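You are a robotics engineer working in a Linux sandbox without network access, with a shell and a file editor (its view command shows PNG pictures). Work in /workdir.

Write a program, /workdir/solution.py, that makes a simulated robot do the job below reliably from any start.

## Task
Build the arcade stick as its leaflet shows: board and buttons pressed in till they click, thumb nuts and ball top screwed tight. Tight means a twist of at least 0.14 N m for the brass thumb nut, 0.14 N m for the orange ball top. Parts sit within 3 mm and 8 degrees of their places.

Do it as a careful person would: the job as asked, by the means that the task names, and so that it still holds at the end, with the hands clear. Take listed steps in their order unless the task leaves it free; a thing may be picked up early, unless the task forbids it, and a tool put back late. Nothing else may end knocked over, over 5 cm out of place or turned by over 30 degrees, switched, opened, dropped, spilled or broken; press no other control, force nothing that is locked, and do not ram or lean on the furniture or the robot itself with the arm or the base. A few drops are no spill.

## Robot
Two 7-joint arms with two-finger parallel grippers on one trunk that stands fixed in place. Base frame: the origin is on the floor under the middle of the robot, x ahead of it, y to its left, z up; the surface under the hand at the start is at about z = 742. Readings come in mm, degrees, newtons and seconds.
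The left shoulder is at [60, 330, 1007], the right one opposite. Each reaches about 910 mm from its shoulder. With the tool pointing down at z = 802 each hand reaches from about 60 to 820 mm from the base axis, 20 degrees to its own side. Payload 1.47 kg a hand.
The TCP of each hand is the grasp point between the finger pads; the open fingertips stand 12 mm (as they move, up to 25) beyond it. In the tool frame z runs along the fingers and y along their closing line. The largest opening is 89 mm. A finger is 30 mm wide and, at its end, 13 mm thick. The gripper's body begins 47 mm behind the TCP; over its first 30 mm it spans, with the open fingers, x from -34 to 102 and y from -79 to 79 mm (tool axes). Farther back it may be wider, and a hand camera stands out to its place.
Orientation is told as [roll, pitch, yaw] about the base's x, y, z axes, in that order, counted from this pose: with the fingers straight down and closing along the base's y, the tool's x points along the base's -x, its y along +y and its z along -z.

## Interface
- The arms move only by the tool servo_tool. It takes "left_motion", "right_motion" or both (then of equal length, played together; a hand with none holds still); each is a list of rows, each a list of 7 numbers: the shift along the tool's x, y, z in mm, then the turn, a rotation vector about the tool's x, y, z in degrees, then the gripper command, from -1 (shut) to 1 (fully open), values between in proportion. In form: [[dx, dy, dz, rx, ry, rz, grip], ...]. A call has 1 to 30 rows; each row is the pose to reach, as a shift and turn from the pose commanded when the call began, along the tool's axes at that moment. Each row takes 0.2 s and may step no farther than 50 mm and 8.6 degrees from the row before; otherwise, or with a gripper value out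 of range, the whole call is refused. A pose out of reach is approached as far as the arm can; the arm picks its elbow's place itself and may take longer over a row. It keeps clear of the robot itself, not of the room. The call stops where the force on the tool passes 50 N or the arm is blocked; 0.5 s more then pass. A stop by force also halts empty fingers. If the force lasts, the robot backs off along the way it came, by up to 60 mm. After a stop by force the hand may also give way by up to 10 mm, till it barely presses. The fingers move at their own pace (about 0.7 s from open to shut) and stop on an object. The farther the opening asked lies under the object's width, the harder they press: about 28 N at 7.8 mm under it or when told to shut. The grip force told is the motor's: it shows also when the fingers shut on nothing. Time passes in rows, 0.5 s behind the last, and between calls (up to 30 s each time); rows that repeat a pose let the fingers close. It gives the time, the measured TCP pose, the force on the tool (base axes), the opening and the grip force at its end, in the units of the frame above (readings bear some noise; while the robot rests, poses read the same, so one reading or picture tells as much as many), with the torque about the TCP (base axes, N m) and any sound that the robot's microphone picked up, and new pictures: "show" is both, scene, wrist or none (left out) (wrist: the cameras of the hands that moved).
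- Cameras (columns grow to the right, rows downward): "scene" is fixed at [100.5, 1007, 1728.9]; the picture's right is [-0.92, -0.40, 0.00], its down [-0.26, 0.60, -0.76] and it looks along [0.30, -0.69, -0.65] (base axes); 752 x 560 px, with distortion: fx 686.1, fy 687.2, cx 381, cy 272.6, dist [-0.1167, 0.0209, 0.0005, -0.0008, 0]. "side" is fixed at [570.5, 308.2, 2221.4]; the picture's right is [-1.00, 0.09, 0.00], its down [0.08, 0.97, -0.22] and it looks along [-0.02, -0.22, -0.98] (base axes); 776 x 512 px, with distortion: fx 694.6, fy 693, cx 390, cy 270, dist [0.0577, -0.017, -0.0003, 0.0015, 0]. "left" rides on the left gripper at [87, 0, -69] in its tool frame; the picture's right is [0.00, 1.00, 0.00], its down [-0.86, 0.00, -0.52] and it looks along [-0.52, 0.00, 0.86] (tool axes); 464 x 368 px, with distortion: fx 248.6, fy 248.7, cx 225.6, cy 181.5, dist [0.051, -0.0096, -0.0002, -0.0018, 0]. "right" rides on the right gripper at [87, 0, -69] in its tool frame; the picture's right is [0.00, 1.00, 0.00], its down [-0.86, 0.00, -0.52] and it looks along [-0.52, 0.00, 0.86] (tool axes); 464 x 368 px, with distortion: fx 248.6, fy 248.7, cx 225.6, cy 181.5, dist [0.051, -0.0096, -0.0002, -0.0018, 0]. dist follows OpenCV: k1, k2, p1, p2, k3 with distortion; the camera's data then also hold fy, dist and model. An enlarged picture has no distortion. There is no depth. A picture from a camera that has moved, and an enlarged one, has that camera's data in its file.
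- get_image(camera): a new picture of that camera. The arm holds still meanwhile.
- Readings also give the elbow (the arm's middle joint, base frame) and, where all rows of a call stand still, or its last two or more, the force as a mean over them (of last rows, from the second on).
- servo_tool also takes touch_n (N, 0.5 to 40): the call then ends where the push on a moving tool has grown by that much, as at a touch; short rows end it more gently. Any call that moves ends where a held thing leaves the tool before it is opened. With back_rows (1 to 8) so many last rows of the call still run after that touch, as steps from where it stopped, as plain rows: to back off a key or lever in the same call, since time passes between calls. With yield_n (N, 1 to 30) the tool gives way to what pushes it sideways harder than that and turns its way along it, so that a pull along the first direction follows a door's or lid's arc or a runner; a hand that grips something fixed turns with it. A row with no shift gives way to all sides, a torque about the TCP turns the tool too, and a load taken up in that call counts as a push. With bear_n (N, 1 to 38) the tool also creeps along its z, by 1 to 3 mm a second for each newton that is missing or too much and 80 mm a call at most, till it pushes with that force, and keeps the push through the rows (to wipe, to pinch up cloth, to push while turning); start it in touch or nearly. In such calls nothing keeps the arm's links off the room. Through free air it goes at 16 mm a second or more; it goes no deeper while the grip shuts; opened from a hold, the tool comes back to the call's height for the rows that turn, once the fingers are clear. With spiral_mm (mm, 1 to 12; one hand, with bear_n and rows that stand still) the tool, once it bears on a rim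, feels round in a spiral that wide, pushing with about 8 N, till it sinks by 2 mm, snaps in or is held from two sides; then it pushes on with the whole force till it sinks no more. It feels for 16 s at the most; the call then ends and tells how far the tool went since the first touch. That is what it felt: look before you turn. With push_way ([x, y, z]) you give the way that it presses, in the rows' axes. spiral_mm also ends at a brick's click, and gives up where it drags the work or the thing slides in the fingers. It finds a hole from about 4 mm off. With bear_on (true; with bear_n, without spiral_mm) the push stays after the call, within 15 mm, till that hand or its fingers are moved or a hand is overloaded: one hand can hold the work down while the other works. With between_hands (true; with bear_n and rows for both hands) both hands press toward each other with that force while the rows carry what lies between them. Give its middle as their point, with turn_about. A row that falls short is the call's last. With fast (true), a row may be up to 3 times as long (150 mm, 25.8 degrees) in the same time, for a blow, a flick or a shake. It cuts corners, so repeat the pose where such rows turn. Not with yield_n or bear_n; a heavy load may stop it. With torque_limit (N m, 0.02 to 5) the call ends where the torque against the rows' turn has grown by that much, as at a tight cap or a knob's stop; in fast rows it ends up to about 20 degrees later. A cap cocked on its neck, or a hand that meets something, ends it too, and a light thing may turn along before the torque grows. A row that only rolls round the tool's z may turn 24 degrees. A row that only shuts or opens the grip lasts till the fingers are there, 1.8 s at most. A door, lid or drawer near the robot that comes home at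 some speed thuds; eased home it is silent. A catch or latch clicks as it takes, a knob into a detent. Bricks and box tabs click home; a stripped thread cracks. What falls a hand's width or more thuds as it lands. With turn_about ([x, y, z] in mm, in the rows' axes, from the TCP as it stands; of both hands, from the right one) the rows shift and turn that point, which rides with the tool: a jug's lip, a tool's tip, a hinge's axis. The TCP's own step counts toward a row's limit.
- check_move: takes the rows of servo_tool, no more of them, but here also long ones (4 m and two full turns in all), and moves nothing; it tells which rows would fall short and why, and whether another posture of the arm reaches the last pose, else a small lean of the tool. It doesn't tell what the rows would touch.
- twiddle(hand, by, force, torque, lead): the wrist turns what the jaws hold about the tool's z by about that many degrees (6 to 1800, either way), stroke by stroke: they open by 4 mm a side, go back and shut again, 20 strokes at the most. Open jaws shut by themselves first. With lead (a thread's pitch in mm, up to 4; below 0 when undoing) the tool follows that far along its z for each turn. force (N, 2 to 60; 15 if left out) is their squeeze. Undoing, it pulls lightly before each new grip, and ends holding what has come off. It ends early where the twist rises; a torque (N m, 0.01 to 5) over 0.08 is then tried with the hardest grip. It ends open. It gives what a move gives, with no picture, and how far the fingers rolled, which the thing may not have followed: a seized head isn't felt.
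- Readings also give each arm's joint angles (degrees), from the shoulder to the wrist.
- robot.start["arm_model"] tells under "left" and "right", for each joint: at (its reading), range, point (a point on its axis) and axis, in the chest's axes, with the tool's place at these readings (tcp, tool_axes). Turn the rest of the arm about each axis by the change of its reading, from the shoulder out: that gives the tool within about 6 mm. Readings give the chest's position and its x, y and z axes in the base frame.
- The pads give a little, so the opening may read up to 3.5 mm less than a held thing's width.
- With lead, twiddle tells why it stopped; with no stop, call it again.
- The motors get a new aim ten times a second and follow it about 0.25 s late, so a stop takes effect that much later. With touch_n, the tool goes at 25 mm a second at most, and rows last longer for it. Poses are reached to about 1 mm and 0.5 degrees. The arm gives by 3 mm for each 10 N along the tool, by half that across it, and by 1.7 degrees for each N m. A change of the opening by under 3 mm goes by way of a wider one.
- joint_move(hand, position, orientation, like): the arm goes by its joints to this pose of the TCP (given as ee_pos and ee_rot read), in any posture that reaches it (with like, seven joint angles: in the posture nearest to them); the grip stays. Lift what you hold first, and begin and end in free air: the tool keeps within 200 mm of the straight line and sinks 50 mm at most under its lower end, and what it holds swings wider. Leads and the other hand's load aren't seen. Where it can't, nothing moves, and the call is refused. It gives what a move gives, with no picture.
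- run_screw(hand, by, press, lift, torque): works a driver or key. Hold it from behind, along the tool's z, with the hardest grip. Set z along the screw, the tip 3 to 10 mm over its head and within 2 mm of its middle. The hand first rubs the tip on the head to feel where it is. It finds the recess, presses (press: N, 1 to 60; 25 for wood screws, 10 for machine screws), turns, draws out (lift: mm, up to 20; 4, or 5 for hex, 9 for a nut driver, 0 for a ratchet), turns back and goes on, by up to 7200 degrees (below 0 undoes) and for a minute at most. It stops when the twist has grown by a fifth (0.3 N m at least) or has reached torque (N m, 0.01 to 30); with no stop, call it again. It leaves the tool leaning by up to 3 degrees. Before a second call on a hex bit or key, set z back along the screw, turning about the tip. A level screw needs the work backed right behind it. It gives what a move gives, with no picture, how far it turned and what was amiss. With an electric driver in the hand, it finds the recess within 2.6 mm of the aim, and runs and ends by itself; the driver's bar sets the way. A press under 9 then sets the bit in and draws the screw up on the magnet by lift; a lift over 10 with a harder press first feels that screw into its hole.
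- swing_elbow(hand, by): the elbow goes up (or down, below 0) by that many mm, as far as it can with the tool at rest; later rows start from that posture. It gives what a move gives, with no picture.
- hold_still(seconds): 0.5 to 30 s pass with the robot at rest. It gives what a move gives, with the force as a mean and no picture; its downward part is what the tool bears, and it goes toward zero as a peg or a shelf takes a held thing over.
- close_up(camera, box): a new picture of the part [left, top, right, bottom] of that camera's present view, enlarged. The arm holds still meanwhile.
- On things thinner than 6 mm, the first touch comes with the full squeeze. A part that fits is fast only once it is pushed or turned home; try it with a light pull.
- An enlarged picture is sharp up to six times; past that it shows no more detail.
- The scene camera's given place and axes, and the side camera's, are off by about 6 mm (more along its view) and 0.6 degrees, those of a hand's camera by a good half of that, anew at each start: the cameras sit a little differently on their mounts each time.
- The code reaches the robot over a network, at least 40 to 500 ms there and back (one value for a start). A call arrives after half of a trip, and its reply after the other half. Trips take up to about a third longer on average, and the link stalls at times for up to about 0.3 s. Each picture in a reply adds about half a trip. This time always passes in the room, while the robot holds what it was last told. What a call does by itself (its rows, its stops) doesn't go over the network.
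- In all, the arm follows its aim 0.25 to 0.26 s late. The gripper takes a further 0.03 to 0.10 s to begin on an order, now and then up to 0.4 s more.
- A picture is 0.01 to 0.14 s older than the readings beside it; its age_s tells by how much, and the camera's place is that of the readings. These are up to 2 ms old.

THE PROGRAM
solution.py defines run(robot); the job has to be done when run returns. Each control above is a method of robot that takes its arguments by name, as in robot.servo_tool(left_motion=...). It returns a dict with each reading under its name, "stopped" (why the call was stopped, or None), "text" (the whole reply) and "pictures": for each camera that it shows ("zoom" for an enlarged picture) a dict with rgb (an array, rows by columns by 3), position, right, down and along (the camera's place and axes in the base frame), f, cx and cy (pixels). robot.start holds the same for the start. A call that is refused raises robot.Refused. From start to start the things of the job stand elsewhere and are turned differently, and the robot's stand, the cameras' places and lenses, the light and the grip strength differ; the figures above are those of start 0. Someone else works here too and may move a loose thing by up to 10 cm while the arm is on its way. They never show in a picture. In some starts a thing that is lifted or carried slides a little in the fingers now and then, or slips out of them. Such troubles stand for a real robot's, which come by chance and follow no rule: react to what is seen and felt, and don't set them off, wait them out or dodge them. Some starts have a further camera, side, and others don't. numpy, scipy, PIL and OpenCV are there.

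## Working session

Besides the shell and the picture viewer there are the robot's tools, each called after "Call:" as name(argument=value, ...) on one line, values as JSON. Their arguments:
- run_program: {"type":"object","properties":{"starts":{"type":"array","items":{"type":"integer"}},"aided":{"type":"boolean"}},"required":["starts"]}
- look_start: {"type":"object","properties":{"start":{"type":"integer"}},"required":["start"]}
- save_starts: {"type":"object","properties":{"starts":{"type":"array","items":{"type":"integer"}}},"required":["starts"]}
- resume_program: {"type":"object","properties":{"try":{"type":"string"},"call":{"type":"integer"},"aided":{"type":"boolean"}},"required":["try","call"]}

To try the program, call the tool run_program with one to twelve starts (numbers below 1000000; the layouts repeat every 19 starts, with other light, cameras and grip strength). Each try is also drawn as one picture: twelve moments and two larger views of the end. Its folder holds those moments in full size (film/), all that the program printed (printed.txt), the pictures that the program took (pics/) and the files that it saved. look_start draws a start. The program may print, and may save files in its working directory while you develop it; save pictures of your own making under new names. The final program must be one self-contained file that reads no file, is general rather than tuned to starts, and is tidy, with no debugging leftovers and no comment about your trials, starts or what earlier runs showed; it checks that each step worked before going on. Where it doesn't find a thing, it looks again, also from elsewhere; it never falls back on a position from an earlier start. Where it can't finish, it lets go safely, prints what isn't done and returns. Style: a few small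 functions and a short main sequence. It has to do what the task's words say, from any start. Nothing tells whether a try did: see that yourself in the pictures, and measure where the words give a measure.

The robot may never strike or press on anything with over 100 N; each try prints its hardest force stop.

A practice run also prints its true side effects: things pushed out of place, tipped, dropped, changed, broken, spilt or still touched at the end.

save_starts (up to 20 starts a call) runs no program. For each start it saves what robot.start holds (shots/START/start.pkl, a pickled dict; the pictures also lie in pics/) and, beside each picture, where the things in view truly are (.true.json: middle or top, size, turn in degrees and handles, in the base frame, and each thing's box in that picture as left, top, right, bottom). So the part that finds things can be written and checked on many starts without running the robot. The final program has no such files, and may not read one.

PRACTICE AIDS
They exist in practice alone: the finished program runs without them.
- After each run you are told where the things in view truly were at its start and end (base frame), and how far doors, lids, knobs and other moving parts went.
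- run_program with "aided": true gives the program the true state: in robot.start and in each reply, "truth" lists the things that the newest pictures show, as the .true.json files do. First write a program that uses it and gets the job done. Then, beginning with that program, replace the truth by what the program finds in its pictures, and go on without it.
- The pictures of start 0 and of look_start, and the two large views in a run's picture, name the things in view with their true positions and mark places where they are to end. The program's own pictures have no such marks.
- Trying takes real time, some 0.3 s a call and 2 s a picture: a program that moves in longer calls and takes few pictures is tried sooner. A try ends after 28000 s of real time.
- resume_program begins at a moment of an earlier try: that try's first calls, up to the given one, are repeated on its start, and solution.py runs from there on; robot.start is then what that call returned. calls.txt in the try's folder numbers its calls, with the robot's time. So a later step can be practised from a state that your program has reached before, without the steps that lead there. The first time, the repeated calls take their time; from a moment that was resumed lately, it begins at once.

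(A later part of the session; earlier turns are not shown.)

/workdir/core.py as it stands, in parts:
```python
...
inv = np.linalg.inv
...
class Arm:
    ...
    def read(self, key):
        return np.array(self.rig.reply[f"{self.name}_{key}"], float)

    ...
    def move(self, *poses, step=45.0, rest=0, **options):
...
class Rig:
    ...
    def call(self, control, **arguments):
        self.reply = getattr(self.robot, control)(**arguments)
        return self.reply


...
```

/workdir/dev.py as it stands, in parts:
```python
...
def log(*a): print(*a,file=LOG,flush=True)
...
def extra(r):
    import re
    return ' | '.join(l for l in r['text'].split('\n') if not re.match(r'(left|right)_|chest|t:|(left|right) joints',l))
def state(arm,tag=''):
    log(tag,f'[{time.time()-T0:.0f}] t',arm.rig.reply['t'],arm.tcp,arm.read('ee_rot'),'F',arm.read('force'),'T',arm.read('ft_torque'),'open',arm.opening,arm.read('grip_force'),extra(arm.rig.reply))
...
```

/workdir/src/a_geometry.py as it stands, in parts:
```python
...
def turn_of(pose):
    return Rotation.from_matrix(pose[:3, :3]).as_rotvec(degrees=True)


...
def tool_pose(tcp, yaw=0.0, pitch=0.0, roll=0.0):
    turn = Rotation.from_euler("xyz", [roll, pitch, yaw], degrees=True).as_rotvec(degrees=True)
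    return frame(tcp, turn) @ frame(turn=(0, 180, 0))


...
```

```bash
cd /workdir && cat dev.py exp.py solution.py
```

```text
import pickle,time,json,glob,os
np.set_printoptions(suppress=True,linewidth=160,precision=2)
LOG=open('log.txt','w')
def log(*a): print(*a,file=LOG,flush=True)
def draw(v,E=None,s=1.0,text=None):
    im=cv2.resize(np.clip(v.rgb,0,255).astype(np.uint8),None,fx=s,fy=s,interpolation=cv2.INTER_CUBIC)
    if E is not None:
      for u,w in v.project(E[:,:3]):
        if abs(u)<3000 and abs(w)<3000: cv2.circle(im,(int(((u+.5)*s-.5)*16),int(((w+.5)*s-.5)*16)),12,(255,0,255),-1,cv2.LINE_AA,4)
    return im[...,::-1]
NK=[0]
def keep(name,v,shape=None,pose=None):
    NK[0]+=1; name=f'{NK[0]:03d}_{name}'
    cv2.imwrite(name+'.jpg',draw(v,None if shape is None else placed(pose,v.outline(shape,pose))))
    d=dict(v.__dict__); d['rgb']=v.rgb.astype(np.uint8); d['pose']=pose; pickle.dump(d,open(name+'.pkl','wb'))
def truth(start):
    seen={}
    for f in glob.glob(f'/workdir/shots/{start%19}/pics/*.true.json'):
        for t in json.load(open(f))['things']: seen[(t['name'],tuple(t['centre']))]=t
    out={}
    for k,t in sorted(seen.items()): out.setdefault(t['name'],[]).append(upright([*t['centre'][:2],t['foot_top_z'][0]],t['yaw']))
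    return out
def layout(robot):
    for s in range(19):
        if np.allclose(pickle.load(open(f'/workdir/shots/{s}/start.pkl','rb'))['left_ee_pos'],robot.start['left_ee_pos'],atol=1.5): return s
def P(pose): return f'{pose[:3,3].round(2)} yaw {yaw_of(pose):.1f} tilt {tilt_of(pose):.1f}'
def extra(r):
    import re
    return ' | '.join(l for l in r['text'].split('\n') if not re.match(r'(left|right)_|chest|t:|(left|right) joints',l))
def state(arm,tag=''):
    log(tag,f'[{time.time()-T0:.0f}] t',arm.rig.reply['t'],arm.tcp,arm.read('ee_rot'),'F',arm.read('force'),'T',arm.read('ft_torque'),'open',arm.opening,arm.read('grip_force'),extra(arm.rig.reply))
def save_state(rig,**k):
    rig.robot,r=None,rig.robot
    pickle.dump(dict(arms={a.name:{x:y for x,y in a.__dict__.items() if x!='rig'} for a in (rig.left,rig.right)},**k),open('state.pkl','wb')); rig.robot=r
def load_state(robot,d):
    S=pickle.load(open(f'/workdir/runs/{d}/state.pkl','rb')); rig=Rig.__new__(Rig); rig.robot,rig.reply=robot,robot.start
    for n in ('left','right'):
        a=Arm.__new__(Arm); a.__dict__.update(S['arms'][n]); a.rig=rig; setattr(rig,n,a)
    if 'left_ee_pos' not in rig.reply: rig.call('hold_still',seconds=0.5)
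    return rig,S
def pack(v):
    d=dict(v.__dict__); d['rgb']=cv2.imencode('.png',v.rgb.astype(np.uint8))[1]; return d
def unpack(d):
    v=View.__new__(View); v.__dict__.update(d); v.rgb=cv2.imdecode(d['rgb'],1).astype(np.float32); return v
T0=time.time()
exec(open('/workdir/core.py').read()); exec(open('/workdir/dev.py').read())
def travel(arm,pose,z=930):
    a=arm.pose
    if a[2,3]<z-5: arm.move(raised(a,z-a[2,3]))
    if pose[2,3]<z-5: arm.move(raised(pose,z-pose[2,3]))
    arm.move(pose,rest=1)
def locate(arm,name,shape,guess,yaw,radius,height,dist=190,stiff=FLAT,pitch=0):
    c=carry(guess,(0,0,height)); travel(arm,arm.facing(c,dist,yaw,pitch)); v=arm.look(c,radius)
    pose,q=fit_pose([v],shape,guess,stiff,(20,12,8,5,3,2)); keep(name,v,shape,pose); log(name,P(pose),round(q,2)); return pose
def pick(arm,name,shape,pose,yaw,tipz,width,radius,height,squeeze=0):
    g=tool_pose(carry(pose,(0,0,tipz+fingertip(width))),yaw)
    arm.set_opening(width+14); arm.move(raised(g,45)); arm.settle(raised(g,12)); arm.move(g,step=5,touch_n=5); state(arm,'at grasp')
    arm.work_fingers(squeeze); state(arm,'shut'); held=inv(arm.pose)@pose
    arm.move(raised(arm.pose,25),step=10); state(arm,'lifted')
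    return check(arm,name,shape,held,radius,height)
def check(arm,name,shape,held,radius,height):
    guess=arm.pose@held; v=arm.look(carry(guess,(0,0,height)),radius); pose,q=fit_pose([v],shape,guess,FREE+.5); keep(name+'_held',v,shape,pose)
    new=inv(arm.pose)@pose; log(name,'held',held[:3,3],new[:3,3],turn_of(new@inv(held)),round(q,2)); return new
def both(rig,poses,step=45.0,rest=0,**opt):
    """poses: function share -> (left,right) ; or tuple"""
    arms=(rig.left,rig.right)
    n=max(len(a.rows([p],step)) for a,p in zip(arms,poses))
    rows=[]
    for a,p in zip(arms,poses):
        s,t=p[:3,3]-a.tcp,turn_of(p@inv(a.pose)); r=[]
        for k in np.arange(1,n+1)/n:
            q=inv(a.pose)@nudged(a.pose,k*s,k*t); r.append([*q[:3,3],*turn_of(q),a.grip])
        rows.append(np.array(r+r[-1:]*rest).tolist())
    return rig.call('servo_tool',left_motion=rows[0],right_motion=rows[1],**opt)
def shift_both(rig,now,goal,step=20,rest=0,**opt):
    s,t=goal[:3,3]-now[:3,3],turn_of(goal@inv(now)); n=int(max(norm(s)/step,norm(t)/3))+1; rows=[]
    for a in (rig.left,rig.right):
        r=[]
        for k in np.arange(1,n+1)/n:
            q=inv(a.pose)@nudged(now,k*s,k*t)@inv(now)@a.pose; r.append([*q[:3,3],*turn_of(q),a.grip])
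        rows.append(np.array(r+r[-1:]*rest).tolist())
    return rig.call('servo_tool',left_motion=rows[0],right_motion=rows[1],**opt)
def st2(rig,tag):
    for a in (rig.left,rig.right): state(a,tag+' '+a.name[0])
exec(open('/workdir/exp.py').read())
def hand(a,panel,gap,roll=5):
    s=a.side; t=tool_pose((0,0,0),90,0,-s*roll)
    t[:3,3]=np.array([-s*(130+gap),0,0])-carry(t,(0,s*44.4,9.5))
    return panel@t
def panel_on(rig,panel,case):
    L,R=rig.left,rig.right; L.grip=R.grip=1.0
    for a in (L,R): travel(a,raised(hand(a,panel,2),150))
    both(rig,[raised(hand(a,panel,2),45) for a in (L,R)],rest=1)
    both(rig,[hand(a,panel,2) for a in (L,R)],step=6,touch_n=5); st2(rig,'down')
    for k in range(5):
        f=(L.read('force')[1]-R.read('force')[1])/2
        if f>11: break
        both(rig,[a.pose@frame((0,-a.side*(5 if k==0 else (14-f)/3),0)) for a in (L,R)],step=2,rest=2); st2(rig,'in')
    def see(guess,tag):
        vs=[a.look() for a in (L,R)]; p,q=fit_pose(vs,PANEL,guess,FREE,(12,8,5,3,2))
        log(tag,P(p),q,'in case',P(inv(case)@p)); return p
    up=raised(panel,84); shift_both(rig,panel,up); p=see(up,'up')
    goal=raised(case,104); shift_both(rig,p,goal,step=30,rest=2); p=see(goal,'over')
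    goal=raised(case,70); shift_both(rig,p,goal,step=10,rest=2); p=see(goal,'near')
    shift_both(rig,p,raised(case,52.5),step=3,touch_n=6); st2(rig,'down')
    both(rig,[a.pose@frame((0,a.side*8,0)) for a in (L,R)],step=3,rest=1)
    both(rig,[raised(a.pose,70) for a in (L,R)],rest=2)
    p=see(raised(case,50),'placed'); both(rig,[raised(a.pose,60) for a in (L,R)]); L.move(tool_pose([380,420,1000]))
    return upright([*p[:2,3],792],yaw_of(p))
def over(R,p,spot,held,yaw=0,tag=''):
    def aim():
        goal=tool_pose((0,0,0),yaw); goal[:3,3]+=carry(p,spot)-(goal@held)[:3,3]; return goal
    travel(R,raised(aim(),25),900); v=R.look(); p,q=fit_pose([v],PANEL,p,FLAT,(6,4,3,2)); log('panel',P(p),round(q,2))
    R.settle(raised(aim(),2)); state(R,'above '+tag); return p,aim()
ZF=np.r_[1,1,.01,10,10,10]
def buttons(rig,p,T):
    R=rig.right
    for b,hole in list(zip(T['red arcade button'],HOLES['red']))+list(zip(T['yellow arcade button'],HOLES['yellow']))[:1]:
        b=locate(R,'button',BUTTON,b,0,30,16,170)
        held=pick(R,'button',BUTTON,b,0,19,33,26,18)
        yaw=0 if hole[0]<0 else -90
        p,goal=over(R,p,(*hole,3),held,yaw)
        keep('above',R.look(carry(p,(*hole,15)),35),BUTTON,R.pose@held)
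        R.move(raised(goal,-17),step=3,touch_n=5); state(R,'touch'); log('button at',P(inv(p)@R.pose@held))
        R.work_fingers(40); R.move(raised(R.pose,30),rest=2)
        v=R.look(carry(p,(*hole,5)),35); b,q=fit_pose([v],BUTTON,p@upright((*hole,-15)),ZF,(30,20,12,8,5,3,2)); keep('rel',v,BUTTON,b); log('rests at',P(inv(p)@b),q)
        R.work_fingers(0); z=carry(b,(0,0,32+24.4))[2]
        R.move(tool_pose([*carry(p,(*hole,0))[:2],z+2],yaw),rest=1)
        for k in range(10):
            R.play([[0,0,2.5,0,0,0,-1]]*2); state(R,f'press {k} tip {R.tcp[2]-24.4-p[2,3]:.1f}')
            if R.read('force')[2]>32: break
        R.set_opening(45); R.move(raised(R.pose,40),rest=2)
        v=R.look(carry(p,(*hole,5)),35); b,q=fit_pose([v],BUTTON,p@upright((*hole,-22)),ZF,(30,20,12,8,5,3,2)); keep('rel',v,BUTTON,b); log('rests at',P(inv(p)@b),q)
def fast_screw(R,axis,width,lead,n):
    for k in range(n):
        start=tool_pose([*axis[:2],R.tcp[2]],-30); R.set_opening(width+9)
        if k==0: R.move(start,rest=1)
        o=inv(R.pose)@start; op=R.grip; R.set_opening(width-4); sh=R.grip
        rows=[[*o[:3,3],*turn_of(o),sh]]*3
        for j in range(1,11):
            q=o@frame((0,0,lead*j/15),(0,0,23.9*j)); rows.append([*q[:3,3],*turn_of(q),sh])
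        r=R.play(rows,torque_limit=0.07); state(R,f'stroke {k}')
        if r['stopped']: return
        R.grip=op; back=tool_pose([*axis[:2],R.tcp[2]],-30); o=inv(R.pose)@back
        a=(yaw_of(back)-yaw_of(R.pose))%360
        R.play([[0,0,0,0,0,0,op]]*2+[[0,0,0,0,0,-a*j/11,op] for j in range(1,12)]); log('  back',R.tcp,R.read('joint angles'))
def nut(rig,p,T):
    R=rig.right
    n=min(T['brass thumb nut'],key=lambda n:n[1,3])
    n=locate(R,'nut',NUT,n,0,18,6,160)
    held=pick(R,'nut',NUT,n,0,3.5,21.5,18,6)
    p,goal=over(R,p,(*STUDS[1],16),held,-30)
    R.play([[0,0,0,0,0,0,-1]]*8,bear_n=3,yield_n=1); state(R,'bear'); log('nut at',P(inv(p)@R.pose@held))
    R.play([[0,0,0,0,0,0,-1]]*8,bear_n=3,yield_n=1); state(R,'bear'); log('nut at',P(inv(p)@R.pose@held))
    axis=carry(p,(*STUDS[1],0))
    R.play([[0,0,0,0,0,20*j,-1] for j in range(1,4)]); state(R,'start')
    fast_screw(R,axis,21.5,0.8,16)
    v=R.look(carry(p,(*STUDS[1],9)),20); b,q=fit_pose([v],NUT,p@upright((*STUDS[1],3)),ZF,(30,20,12,8,5,3,2)); keep('nut',v,NUT,b); log('nut at',P(inv(p)@b),q)
    rig.call('twiddle',hand='right',by=720,force=15,lead=0.8,torque=0.17); state(R,'twiddle')
    R.work_fingers(0)
    for k in range(14):
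        R.play([[0,0,0,0,0,4,-1]]*4); state(R,f'turn {k}')
    R.work_fingers(34); R.move(raised(R.pose,60),rest=2); v=R.look(); p,q=fit_pose([v],PANEL,p); log('panel',P(p),q)
def lever_in(rig,case,T):
    R=rig.right
    lv=T['lever unit'][0]; y=wrap(yaw_of(lv)+45,90)-45
    lv=locate(R,'lever',LEVER,lv,y,50,40,220); y=wrap(yaw_of(lv)-y,90)+y; lv=upright(lv[:3,3],y)
    held=pick(R,'lever',LEVER,lv,y,25,56,45,40)
    goal=case@upright((*SHAFT,8))@inv(held)
    travel(R,raised(goal,60)); R.settle(raised(goal,13))
    R.move(raised(goal,-3),step=3,touch_n=6); state(R,'in')
    R.work_fingers(68); R.move(raised(R.pose,80))
def top(rig,p,T,ball):
    L,R=rig.left,rig.right; R.move(tool_pose([380,-450,1000]))
    s=locate(L,'sleeve',SLEEVE,T['orange shaft sleeve'][0],0,25,15,170)
    held=pick(L,'sleeve',SLEEVE,s,0,15,12.5,22,15)
    p,goal=over(L,p,(*SHAFT,40),held); keep('above',L.look(carry(p,(*SHAFT,42)),30),LEVER,p@upright((*SHAFT,-43)))
    L.move(raised(goal,-44),step=4,touch_n=4); state(L,'in'); log('sleeve at',P(inv(p)@L.pose@held))
    L.work_fingers(30); L.move(raised(L.pose,50),rest=2)
    v=L.look(carry(p,(*SHAFT,20)),30); b,q=fit_pose([v],SLEEVE,p@upright((*SHAFT,-1)),ZF,(30,20,12,8,5,3,2)); keep('sleeve',v,SLEEVE,b); log('rests at',P(inv(p)@b),q)
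    s=locate(L,'washer',WASHER,T['black dust washer'][0],0,28,1,170)
    held=pick(L,'washer',WASHER,s,0,-2,37.8,26,1)
    p,goal=over(L,p,(*SHAFT,40),held); keep('above',L.look(carry(p,(*SHAFT,42)),30),WASHER,L.pose@held)
    L.move(raised(goal,-38),step=4,touch_n=4); state(L,'in'); log('washer at',P(inv(p)@L.pose@held))
    L.work_fingers(50); L.move(raised(L.pose,60),rest=2)
    v=L.look(carry(p,(*SHAFT,10)),30); b,q=fit_pose([v],WASHER,p@upright((*SHAFT,3)),ZF,(30,20,12,8,5,3,2)); keep('washer',v,WASHER,b); log('rests at',P(inv(p)@b),q)
    s=locate(L,'ball',BALL,upright([*ball,742]),0,45,16,200); s=locate(L,'ball',BALL,s,0,28,16,170)
    held=pick(L,'ball',BALL,s,0,8,34.8,26,16); held[:3,:3]=inv(L.pose)[:3,:3]
    p,goal=over(L,p,(*SHAFT,40),held); keep('above',L.look(carry(p,(*SHAFT,50)),30),BALL,L.pose@held)
    for k in range(2):
        L.play([[0,0,0,0,0,0,-1]]*8,bear_n=3,yield_n=1); state(L,'bear'); log('ball at',P(inv(p)@L.pose@held))
    for k in range(6):
        r=rig.call('twiddle',hand='left',by=720,force=15,lead=1.0,torque=0.17); state(L,'twiddle')
        v=L.look(carry(p,(*SHAFT,48)),30); b,q=fit_pose([v],BALL,p@upright((*SHAFT,30)),ZF,(40,30,20,12,8,5,3,2)); keep('ball',v,BALL,b); log('ball at',P(inv(p)@b),q)
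        if 'twist' in r['text']: break
    L.work_fingers(0)
    for k in range(14):
        L.play([[0,0,0,0,0,4,-1]]*4); state(L,f'turn {k}')
    L.work_fingers(50); L.move(raised(L.pose,60),rest=2); keep('end',L.look())
def turn_case(rig,case):
    R=rig.right; g=tool_pose(carry(case,(0,-78.5 if yaw_of(case)<0 else 78.5,16+24.4)),-90+wrap(yaw_of(case)-90,180))
    R.set_opening(20); travel(R,raised(g,50)); R.move(g,step=5,touch_n=5); R.work_fingers(0); state(R,'wall'); held=inv(R.pose)@case
    R.move(raised(R.pose,20),step=5,rest=4); state(R,'lifted'); v=R.look(); c,q=fit_pose([v],CASE,R.pose@held,FREE,(20,12,8,5,3,2)); keep('case',v,CASE,c); log('case',P(c),q)
    R.move(raised(R.pose,70),step=15,rest=2); c=R.pose@held
    for k in range(1,7):
        R.move(c@upright((0,0,0),-30*k)@inv(held),step=15); state(R,f'turn {k}')
    v=R.look(); c,q=fit_pose([v],CASE,R.pose@held,FREE,(20,12,8,5,3,2)); keep('case',v,CASE,c); log('case',P(c),q)
    R.move(raised(R.pose,-95),step=5,touch_n=8); state(R,'down'); R.work_fingers(20); R.move(raised(R.pose,80))
def turn_panel(rig,panel,pitch=20):
    L=rig.left; rig.right.move(tool_pose([380,-450,1000]))
    w=74; t=tool_pose((0,0,0),0,pitch)
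    low=min([(15,0,fingertip(w)),(-15,0,fingertip(w))],key=lambda c:carry(t,c)[2]); log(low)
    t[:3,3]=np.array([-10,-43,-3.5])-carry(t,(low[0],0,low[2]))+[np.sign(carry(t,low)[0]-carry(t,(0,0,low[2]))[0])*7.5,0,0]
    g=panel@frame((-10,-43,0))@upright((0,0,0),180)@frame((10,43,0))@t
    L.set_opening(w+10); travel(L,raised(g,40)); L.settle(raised(g,12)); L.move(g,step=3,touch_n=4); state(L,'in'); keep('in',L.look(),PANEL,panel)
    L.work_fingers(0); state(L,'shut'); held=inv(L.pose)@panel
    def see():
        v=L.look(); c,q=fit_pose([v],PANEL,L.pose@held,FREE,(20,12,8,5,3,2)); keep('p',v,PANEL,c); log('panel',P(c),q)
    L.move(raised(L.pose,15),step=5,rest=3); state(L,'lifted'); see()
    L.move(raised(L.pose,60),step=15); c=L.pose@held
    for k in range(1,4):
        L.move(c@upright((0,0,0),60*k)@inv(held),step=15); state(L,f'turn {k}'); see()
    L.move(raised(L.pose,-78),step=5,touch_n=4); state(L,'down'); L.work_fingers(w+12); L.move(raised(L.pose,60),rest=2); keep('end',L.look())
def odd_nut(rig,T,s):
    L=rig.left; rig.right.move(tool_pose([380,-450,1000]))
    for f in glob.glob(f'/workdir/shots/{s}/pics/*.true.json'):
        for t in json.load(open(f))['things']:
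            if t['tilt']>10: c=np.array(t['centre'])
    log(c)
    for yaw in (0,60,120):
        travel(L,L.facing(c,170,yaw)); keep('odd',L.look(c,25)); keep('odd',L.look())
def run(robot):
    rig=Rig(robot); L,R=rig.left,rig.right; s=layout(robot); T=truth(s); views=[]; mounts={a.name:a.mount for a in (L,R)}
    for x,yl,yr in [(400,330,-100),(400,80,-380),(580,80,-380),(580,330,-100)]:
        both(rig,[tool_pose([x,yl,990]),tool_pose([x,yr,990])],rest=2); st2(rig,'survey')
        for a in (L,R):
            for box in [(0,0,1,1),(0,0,.5,.5),(.5,0,1,.5),(0,.5,.5,1),(.5,.5,1,1)]:
                v=a.picture(np.array(box)); v.arm,v.box=a.name,box; views.append(pack(v))
    R.move(tool_pose([400,-450,1000]))
    panel,q=calibrate(L,T['top panel'][0]); log(P(panel),q)
    L.move(raised(L.pose,60),tool_pose([380,400,1050],90),tool_pose([380,420,1000],0))
    panel,q=calibrate(R,T['top panel'][0]); log(P(panel),q); state(R,'calibrated')
    pickle.dump(dict(views=views,calib={a.name:[pack(v) for v in a.calib_views] for a in (L,R)},mounts0=mounts,mounts={a.name:a.mount for a in (L,R)},panel=panel),open('survey.pkl','wb'))
    R.move(raised(R.pose,40),tool_pose([400,-200,1050],-90),tool_pose([400,-200,1000]))
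    if s in (17,2,5,0): case=locate(R,'case',CASE,T['arcade stick case'][0],0,120,20,330,pitch=15)
    if s==17: buttons(rig,panel_on(rig,panel,case),T)
    if s==2: nut(rig,panel_on(rig,panel,case),T)
    if s==0: lever_in(rig,case,T); top(rig,panel_on(rig,panel,case),T,(614,388))
    if s==5: turn_case(rig,case)
    if s==12: turn_panel(rig,panel)
    if s in (10,11,13): odd_nut(rig,T,s)
    state(R,'end')
```

View /workdir/start0/pics/000_side.png

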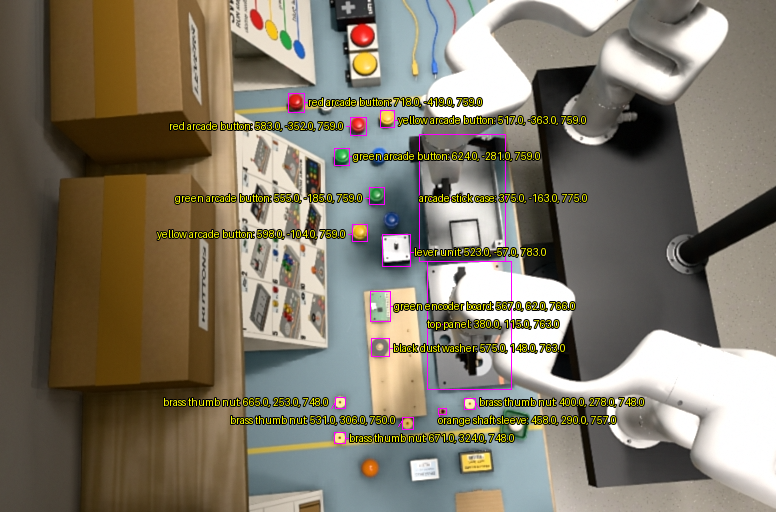

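View /workdir/start0/pics/000_scene.png

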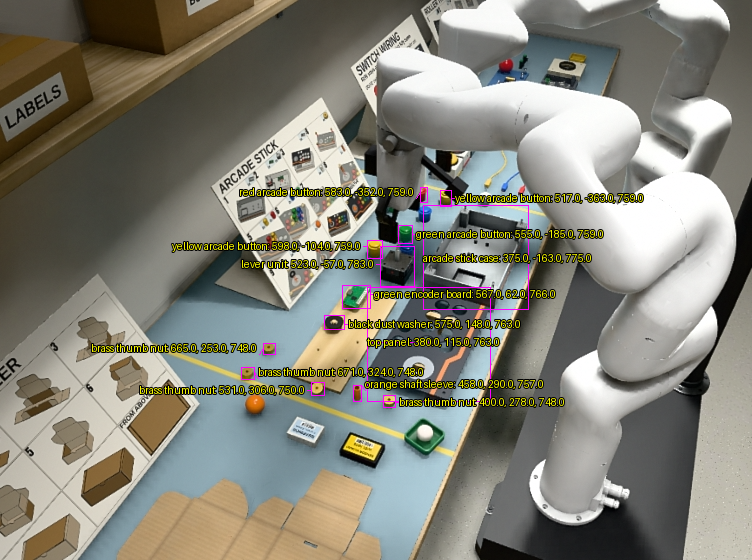

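```bash
cd /workdir && cat layouts.py && python3 layouts.py | cut -c1-420 && cat mont.py
```

```text
import json,glob,pickle
import numpy as np
def things(s):
    seen={}
    for c in ['side','scene','left','right']:
        try: t=json.load(open(f'shots/{s}/pics/000_{c}.true.json'))
        except: continue
        for th in t['things']:
            seen[(th['name'],tuple(th['centre']))]=th
    return [v for k,v in sorted(seen.items())]
if __name__=='__main__':
  for s in range(19):
    T=things(s)
    d=pickle.load(open(f'shots/{s}/start.pkl','rb'))
    o=f'{s:2d} '
    for n in ['arcade stick case','top panel','lever unit','green encoder board','orange shaft sleeve']:
        for t in T:
            if t['name']==n: o+=f"{n.split()[-1]} {t['centre'][0]:.0f},{t['centre'][1]:.0f},{t['centre'][2]:.0f} y{t['yaw']:.0f} t{t['tilt']} | "
    print(o,len(T),[ (t['name'],t['tilt']) for t in T if t['tilt']], d['left_ee_pos'],d['right_ee_pos'],d['left_ee_rot'],d['right_ee_rot'],d['chest position'])
 0 case 375,-163,775 y-90 t0 | panel 380,115,763 y-90 t0 | unit 523,-57,783 y-90 t0 | board 567,62,766 y-90 t0 | sleeve 458,290,757 y15 t0 |  16 [('brass thumb nut', 19)] [434.7, 158.7, 1065.8] [443.2, -134.2, 1028.1] [0.0, 0.0, 0.0] [0.0, 0.0, 0.0] [0.0, -0.0, 1007.1]
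 1 case 342,-184,775 y-94 t0 | panel 305,109,763 y-85 t0 | unit 483,-36,783 y-85 t0 | board 517,62,766 y-90 t0 | sleeve 422,10,757 y-39 t0 |  16 [] [442.8, 134.5, 1042.5] [406.9, -220.4, 1050.7] [0.0, 0.0, 0.0] [0.0, 0.0, 0.0] [-0.1, 0.2, 1007.0]
 2 case 384,-181,775 y-88 t0 | panel 358,116,763 y-99 t0 | unit 539,-21,783 y-90 t0 | board 567,62,766 y-90 t0 | sleeve 635,-6,757 y22 t0 |  16 [] [421.4, 191.8, 1036.9] [435.3, -230.5, 1062.7] [0.0, 0.0, 0.0] [0.0, 0.0, 0.0] [0.1, 0.0, 1007.0]
 3 case 376,-121,775 y-91 t0 | panel 348,173,763 y-98 t0 | unit 546,-116,783 y4 t0 | board 567,162,766 y-90 t0 | sleeve 494,177,765 y-83 t0 |  16 [] [412.8, 209.7, 1039.5] [443.9, -131.4, 996.5] [0.0, 0.0, 0.0] [0.0, 0.0, 0.0] [-0.1, -0.1, 1006.9]
 4 case 465,-231,775 y-94 t0 | panel 449,94,763 y-90 t0 | unit 635,-82,783 y-112 t0 | board 667,12,766 y-90 t0 | sleeve 518,253,757 y149 t0 |  16 [] [422.4, 188.9, 1066.1] [417.1, -200.7, 1064.9] [0.0, 0.0, 0.0] [0.0, 0.0, 0.0] [0.0, 0.2, 1007.0]
 5 case 363,-236,775 y85 t0 | panel 382,64,763 y-90 t0 | unit 518,-98,783 y-6 t0 | board 562,24,766 y-89 t0 | sleeve 522,21,765 y65 t0 |  16 [] [456.9, 188.3, 1028.4] [497.9, -233.9, 993.7] [0.0, 0.0, 0.1] [0.0, 0.0, 0.0] [-0.0, 0.0, 1006.9]
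 6 case 424,-134,775 y-93 t0 | panel 419,203,763 y-85 t0 | unit 664,-39,783 y-85 t0 | board 617,112,766 y-90 t0 | sleeve 621,244,765 y177 t0 |  16 [] [437.8, 239.4, 1028.2] [436.4, -154.3, 1012.0] [0.0, 0.0, 0.0] [0.0, 0.0, 0.1] [0.0, 0.0, 1007.0]
 7 case 375,-125,775 y-87 t0 | panel 385,194,763 y-90 t0 | unit 518,22,783 y104 t0 | board 567,112,766 y-90 t0 | sleeve 714,293,757 y-4 t0 |  16 [] [478.7, 236.7, 1003.4] [459.9, -169.6, 994.3] [0.0, -0.1, 0.1] [0.0, 0.0, 0.0] [-0.0, 0.0, 1006.8]
 8 case 407,-296,775 y-89 t0 | panel 421,9,763 y-88 t0 | unit 592,-121,783 y-86 t0 | board 617,-38,766 y-90 t0 | sleeve 629,260,757 y127 t0 |  16 [] [386.0, 66.0, 1059.7] [374.2, -272.2, 1086.4] [0.0, 0.0, 0.0] [0.0, 0.0, 0.0] [-0.0, 0.1, 1007.0]
 9 case 422,-324,775 y-86 t0 | panel 404,-36,763 y-86 t0 | unit 697,-446,783 y-92 t0 | board 615,-35,766 y-89 t0 | sleeve 736,132,757 y59 t0 |  16 [('red arcade button', 1)] [452.0, 99.3, 997.1] [384.0, -258.4, 1060.6] [0.0, 0.0, 0.0] [0.0, 0.0, 0.0] [-0.1, 0.0, 1007.1]
10 case 323,-187,775 y-92 t0 | panel 309,119,763 y-92 t0 | unit 459,-81,783 y177 t0 | board 543,35,766 y-91 t0 | sleeve 426,57,757 y-7 t0 |  16 [('brass thumb nut', 46)] [493.2, 204.3, 992.2] [429.0, -248.7, 1030.3] [0.0, 0.0, 0.1] [0.0, 0.0, 0.0] [-0.0, -0.3, 1007.1]
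11 case 320,-284,775 y-93 t0 | panel 299,7,763 y-95 t0 | unit 467,-126,783 y-7 t0 | board 517,-38,766 y-90 t0 | sleeve 564,-134,757 y118 t0 |  16 [('brass thumb nut', 90)] [443.4, 132.7, 1001.3] [414.7, -205.2, 1023.7] [0.0, 0.0, 0.0] [0.0, 0.0, 0.0] [-0.0, -0.1, 1007.0]
12 case 322,-209,775 y81 t0 | panel 324,187,763 y-83 t0 | unit 475,20,783 y40 t0 | board 515,127,766 y-90 t0 | sleeve 359,381,757 y-78 t0 |  16 [] [455.1, 181.9, 994.9] [424.4, -184.4, 1073.9] [0.0, 0.0, 0.1] [0.0, 0.0, 0.0] [0.1, 0.3, 1006.9]
13 case 332,-62,775 y90 t0 | panel 309,225,763 y-97 t0 | unit 477,50,783 y-85 t0 | board 517,162,766 y-90 t0 | sleeve 573,279,757 y-60 t0 |  16 [('brass thumb nut', 90)] [377.7, 267.7, 1092.8] [460.0, -50.9, 1001.8] [0.0, 0.0, 0.0] [0.0, 0.0, 0.0] [0.1, -0.0, 1007.0]
14 case 317,-189,775 y97 t0 | panel 288,152,763 y-90 t0 | unit 499,-21,783 y-85 t0 | board 517,62,766 y-90 t0 | sleeve 661,241,757 y-161 t0 |  16 [] [436.6, 153.5, 1012.5] [434.6, -159.4, 1012.0] [0.0, 0.0, 0.0] [0.0, 0.0, 0.0] [-0.0, 0.1, 1007.1]
15 case 310,-205,775 y-92 t0 | panel 312,145,763 y-98 t0 | unit 651,286,783 y-175 t0 | board 517,62,766 y-90 t0 | sleeve 578,265,757 y24 t0 |  16 [] [438.4, 148.0, 1052.1] [400.5, -231.9, 1065.5] [0.0, 0.0, 0.0] [0.0, 0.0, 0.0] [0.0, 0.2, 1007.0]
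16 case 367,-131,775 y-94 t0 | panel 340,171,763 y-90 t0 | unit 602,26,783 y13 t0 | board 567,112,766 y-90 t0 | sleeve 554,395,757 y-172 t0 |  16 [] [404.4, 225.2, 1035.0] [437.1, -153.0, 1061.4] [0.0, 0.0, 0.0] [0.0, -0.1, 0.0] [-0.1, -0.0, 1007.2]
17 case 364,-220,775 y-89 t0 | panel 354,68,763 y-97 t0 | unit 514,-134,783 y139 t0 | board 567,12,766 y-90 t0 | sleeve 671,191,757 y-68 t0 |  16 [] [444.7, 128.3, 1058.9] [412.2, -210.8, 1025.0] [0.0, 0.0, 0.0] [0.0, 0.0, 0.0] [0.1, 0.1, 1007.0]
18 case 419,-71,775 y-94 t0 | panel 432,221,763 y-91 t0 | unit 568,60,783 y-88 t0 | board 617,162,766 y-90 t0 | sleeve 701,151,757 y43 t0 |  16 [] [411.5, 212.4, 1035.9] [513.9, -107.3, 990.6] [0.0, 0.0, 0.1] [0.0, 0.0, 0.0] [0.0, 0.0, 1007.0]
import cv2,numpy as np,sys,os
def mont(files,out,cols=4,scale=1.0):
    a=[]
    for f in files:
        x=cv2.imread(f)
        if f.endswith('jpg'): x=x[::-1,::-1]
        x=cv2.resize(x,(int(464*scale),int(374*scale)),interpolation=cv2.INTER_AREA)
        cv2.putText(x,os.path.basename(f)[:-4],(3,14),0,.45,(255,0,255),1); a.append(x)
    while len(a)%cols: a.append(np.zeros_like(a[0]))
    cv2.imwrite(out,np.vstack([np.hstack(a[i:i+cols]) for i in range(0,len(a),cols)]))
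if __name__=='__main__': mont(sys.argv[3:],'/workdir/v/a.png',int(sys.argv[1]),float(sys.argv[2]))
```

```bash
cd /workdir && cp solution.py exp014.py && cat > solution.py <<'EOF'
exec(open('/workdir/exp.py').read())
def chk(arm,poses):
    rows=[]; last=arm.pose; back=inv(arm.pose)
    for p in poses:
        q=back@p; rows.append([*q[:3,3],*turn_of(q),1])
    return arm.rig.robot.check_move(**{arm.name+'_motion':np.array(rows).tolist()})
def run(robot):
    rig=Rig(robot); L,R=rig.left,rig.right
    log(json.dumps(robot.start['arm_model'],default=lambda a:np.array(a).tolist()))
    for a,ps in [(R,[tool_pose([400,-200,900])]),(R,[tool_pose([246,-398,950],-90),tool_pose([246,-398,820],-90)]),
        (R,[tool_pose([826,-300,950],-20),tool_pose([826,-300,780],-20)]),
        (R,[tool_pose([400,-100,950],60),tool_pose([400,-100,950],120),tool_pose([400,-100,800],120)]),
        (L,[tool_pose([400,-100,950],0)]),(L,[tool_pose([246,-398,950],0),tool_pose([246,-398,820],0)])]:
        t=time.time(); r=chk(a,ps); log(a.name,[p[:3,3] for p in ps],{k:v for k,v in r.items() if not k.startswith(('left_','right_','chest'))},time.time()-t)
    rig.call('hold_still',seconds=0.5); state(R)
    L.move(tool_pose([300,500,1000]))
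    for yaw in (-45,-90,-135,-180,-225,-270):
        for x,y in [(246,-398),(250,-305),(265,-400),(280,-330)]:
            r=chk(R,[tool_pose([400,-330,950],yaw/2),tool_pose([400,-330,950],yaw),tool_pose([x,y,870],yaw),tool_pose([x,y,820],yaw)]); log(yaw,x,y,extra(r))
    state(R)
EOF
```

```text
(no output)
```

Call:
run_program(starts=[11])

```text
start 11: the program ran to its end; ended at 13 s after 32 calls; force stops 0; side effects: none; picture: runs/015_start11/film.png
truly, at the start (base frame, mm): arcade stick case middle [320.0, -284.0, 775.0], turned -93.0 degrees; lever unit middle [467.0, -126.0, 783.0], turned -7.0 degrees; top panel middle [299.0, 7.0, 763.0], turned -95.0 degrees; orange shaft sleeve middle [564.0, -134.0, 757.0], turned 118.0 degrees; black dust washer middle [525.0, 48.0, 763.0], turned 90.0 degrees; green encoder board middle [517.0, -38.0, 766.0], turned -90.0 degrees; brass thumb nut middle [592.0, 202.0, 748.0], turned 7.0 degrees; brass thumb nut middle [452.0, 206.0, 753.0], turned -2.0 degrees; brass thumb nut middle [591.0, 274.0, 748.0], turned 175.0 degrees; brass thumb nut middle [520.0, 238.0, 748.0], turned -50.0 degrees; red arcade button middle [531.0, -252.0, 759.0], turned 78.0 degrees; red arcade button middle [474.0, -315.0, 759.0], turned -130.0 degrees; yellow arcade button middle [545.0, -188.0, 759.0], turned 21.0 degrees; yellow arcade button middle [538.0, -511.0, 759.0], turned 85.0 degrees; green arcade button middle [374.0, -497.0, 759.0], turned -151.0 degrees; green arcade button middle [633.0, -448.0, 759.0], turned 111.0 degrees
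truly, at the end (base frame, mm): arcade stick case middle [320.0, -284.0, 775.0], turned -93.0 degrees; lever unit middle [467.0, -126.0, 783.0], turned -7.0 degrees; top panel middle [299.0, 7.0, 763.0], turned -95.0 degrees; orange shaft sleeve middle [564.0, -134.0, 757.0], turned 118.0 degrees; black dust washer middle [525.0, 48.0, 763.0], turned 90.0 degrees; green encoder board middle [517.0, -38.0, 766.0], turned -90.0 degrees; brass thumb nut middle [592.0, 202.0, 748.0], turned 7.0 degrees; brass thumb nut middle [452.0, 206.0, 753.0], turned -2.0 degrees; brass thumb nut middle [591.0, 274.0, 748.0], turned 175.0 degrees; brass thumb nut middle [520.0, 238.0, 748.0], turned -50.0 degrees; red arcade button middle [531.0, -252.0, 759.0], turned 78.0 degrees; red arcade button middle [474.0, -315.0, 759.0], turned -130.0 degrees; yellow arcade button middle [545.0, -188.0, 759.0], turned 21.0 degrees; yellow arcade button middle [538.0, -511.0, 759.0], turned 85.0 degrees; green arcade button middle [374.0, -497.0, 759.0], turned -151.0 degrees; green arcade button middle [633.0, -448.0, 759.0], turned 111.0 degrees
```

```bash
cd /workdir && cut -c1-2200 runs/015_start11/log.txt | head -8; tail -n +9 runs/015_start11/log.txt | cut -c1-260
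```

```text
{"left": {"at": [51.19, -9.2, -22.48, 120.46, -3.77, 68.1, -149.6], "range": [[-175.0, 175.0], [-116.0, 118.0], [-175.0, 175.0], [-3.0, 181.0], [-175.0, 175.0], [-95.0, 178.0], [-175.0, 175.0]], "point": [[60.0, 330.0, 0.0], [60.0, 330.0, 0.0], [30.6, 366.5, 289.2], [76.3, 341.8, 297.0], [377.9, 170.9, 241.0], [377.9, 170.9, 241.0], [443.5, 132.4, 144.0]], "axis": [[0.0, 0.0, -1.0], [0.7792, 0.6267, 0.0], [0.1002, -0.1246, -0.9871], [0.4834, 0.8732, -0.0612], [-0.8004, 0.4692, 0.373], [0.5057, 0.8627, -0.0001], [0.0001, 0.0001, 1.0]], "slides": [false, false, false, false, false, false, false], "tcp": [443.4, 132.4, -5.8], "tool_axes": [[-1.0, -0.0003, 0.0001], [-0.0003, 1.0, -0.0001], [-0.0001, -0.0001, -1.0]]}, "right": {"at": [76.74, -31.19, -46.46, 126.4, -22.64, 77.25, -140.01], "range": [[-175.0, 175.0], [-116.0, 118.0], [-175.0, 175.0], [-3.0, 181.0], [-175.0, 175.0], [-95.0, 178.0], [-175.0, 175.0]], "point": [[60.0, -330.0, 0.0], [60.0, -330.0, 0.0], [25.2, -477.7, 250.6], [69.3, -456.3, 269.4], [356.5, -254.3, 263.6], [356.5, -254.3, 263.6], [414.7, -205.4, 166.6]], "axis": [[0.0, 0.0, 1.0], [-0.9733, 0.2293, 0.0], [-0.1188, -0.5041, 0.8554], [-0.5283, 0.7616, 0.3754], [0.7471, 0.627, -0.2205], [-0.6428, 0.766, 0.0], [0.0001, 0.0001, -1.0]], "slides": [false, false, false, false, false, false, false], "tcp": [414.7, -205.4, 16.8], "tool_axes": [[-1.0, -0.0003, -0.0001], [-0.0003, 1.0, 0.0001], [0.0001, 0.0001, -1.0]]}}
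right [array([ 400., -200.,  900.])] {'stopped': None, 'text': 'every row is in reach', 'every row is in reach': '', 'pictures': {}} 0.5629355907440186
right [array([ 246., -398.,  950.]), array([ 246., -398.,  820.])] {'stopped': None, 'text': 'every row is in reach', 'every row is in reach': '', 'pictures': {}} 0.6385092735290527
right [array([ 826., -300.,  950.]), array([ 826., -300.,  780.])] {'stopped': None, 'text': 'right hand would fall short: row 1, 2 (row 1: the arm is stretched; short by 78.0 mm and 3.0 degrees; no clear posture reaches the last pose from here; it does with the tool turned by [13.0, -27.0, 0.0] degrees about the base axes)', 'right hand would fall short': 'row 1, 2 (row 1: the arm is stretched; short by 78.0 mm and 3.0 degrees; no clear posture reaches the last pose from here; it does with the tool turned by [13.0, -27.0, 0.0] degrees about the base axes)', 'pictures': {}} 1.082108736038208
right [array([ 400., -100.,  950.]), array([ 400., -100.,  950.]), array([ 400., -100.,  800.])] {'stopped': None, 'text': 'right hand would fall short: row 2, 3 (row 2: joint 2, 7 at its end (1 is at the shoulder); short by 1.0 mm and 31.0 degrees; another posture of the arm reaches the last pose)', 'right hand would fall short': 'row 2, 3 (row 2: joint 2, 7 at its end (1 is at the shoulder); short by 1.0 mm and 31.0 degrees; another posture of the arm reaches the last pose)', 'pictures': {}} 0.9020674228668213
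left [array([ 400., -100.,  950.])] {'stopped': None, 'text': 'left hand would fall short: row 1 (row 1: the arm would meet the other arm; short by 15.0 mm and 0.0 degrees; no clear posture reaches the last pose from here; it does with the tool turned by [-15.0, 0.0, 0.0] degrees about the base axes)', 'left hand would fall short': 'row 1 (row 1: the arm would meet the other arm; short by 15.0 mm and 0.0 degrees; no clear posture reaches the last pose from here; it does with the tool turned by [-15.0, 0.0, 0.0] degrees about the base axes)', 'pictures': {}} 0.780153751373291
left [array([ 246., -398.,  950.]), array([ 246., -398.,  820.])] {'stopped': None, 'text': 'left hand would fall short: row 1, 2 (row 1: the arm would meet the other arm; short by 315.0 mm and 0.0 degrees; no clear posture reaches the last pose from here; it does with the tool turned by [-30.0, 0.0, 0.0] degrees about the base axes)', 'left hand would fall short': 'row 1, 2 (row 1: the arm would meet the other arm; short by 315.0 mm and 0.0 degrees; no clear posture reaches the last pose from here; it does with the tool turned by [-30.0, 0.0, 0.0] degrees about the base axes)', 'pictures': {}} 1.2281687259674072
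 [7] t 2.9 [ 414.6 -205.4 1023.7] [0. 0. 0.] F [-0.8 -0.2  0. ] T [0.   0.04 0.01] open 88.6 0.0 
-45 246 -398 every row is in reach
-45 250 -305 every row is in reach
-45 265 -400 every row is in reach
-45 280 -330 every row is in reach
-90 246 -398 every row is in reach
-90 250 -305 every row is in reach
-90 265 -400 every row is in reach
-90 280 -330 every row is in reach
-135 246 -398 every row is in reach
-135 250 -305 every row is in reach
-135 265 -400 every row is in reach
-135 280 -330 every row is in reach
-180 246 -398 every row is in reach
-180 250 -305 every row is in reach
-180 265 -400 every row is in reach
-180 280 -330 every row is in reach
-225 246 -398 right hand would fall short: row 2, 3, 4 (row 2: joint 2, 7 at its end (1 is at the shoulder); short by 2.0 mm and 71.0 degrees; another posture of the arm reaches the last pose)
-225 250 -305 right hand would fall short: row 2, 3, 4 (row 2: joint 2, 7 at its end (1 is at the shoulder); short by 2.0 mm and 71.0 degrees; another posture of the arm reaches the last pose)
-225 265 -400 right hand would fall short: row 2, 3, 4 (row 2: joint 2, 7 at its end (1 is at the shoulder); short by 2.0 mm and 71.0 degrees; another posture of the arm reaches the last pose)
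-225 280 -330 right hand would fall short: row 2, 3, 4 (row 2: joint 2, 7 at its end (1 is at the shoulder); short by 2.0 mm and 71.0 degrees; another posture of the arm reaches the last pose)
-270 246 -398 right hand would fall short: row 2, 3, 4 (row 2: joint 2, 7 at its end (1 is at the shoulder); short by 2.0 mm and 26.0 degrees; another posture of the arm reaches the last pose)
-270 250 -305 right hand would fall short: row 2, 3, 4 (row 2: joint 2, 7 at its end (1 is at the shoulder); short by 2.0 mm and 26.0 degrees; another posture of the arm reaches the last pose)
-270 265 -400 right hand would fall short: row 2, 3, 4 (row 2: joint 2, 7 at its end (1 is at the shoulder); short by 2.0 mm and 26.0 degrees; another posture of the arm reaches the last pose)
-270 280 -330 right hand would fall short: row 2, 3, 4 (row 2: joint 2, 7 at its end (1 is at the shoulder); short by 2.0 mm and 26.0 degrees; another posture of the arm reaches the last pose)
 [34] t 6.3 [ 414.7 -205.5 1023.6] [0. 0. 0.] F [-0.6  0.3 -0.6] T [ 0.04  0.01 -0.02] open 88.6 0.1 
```

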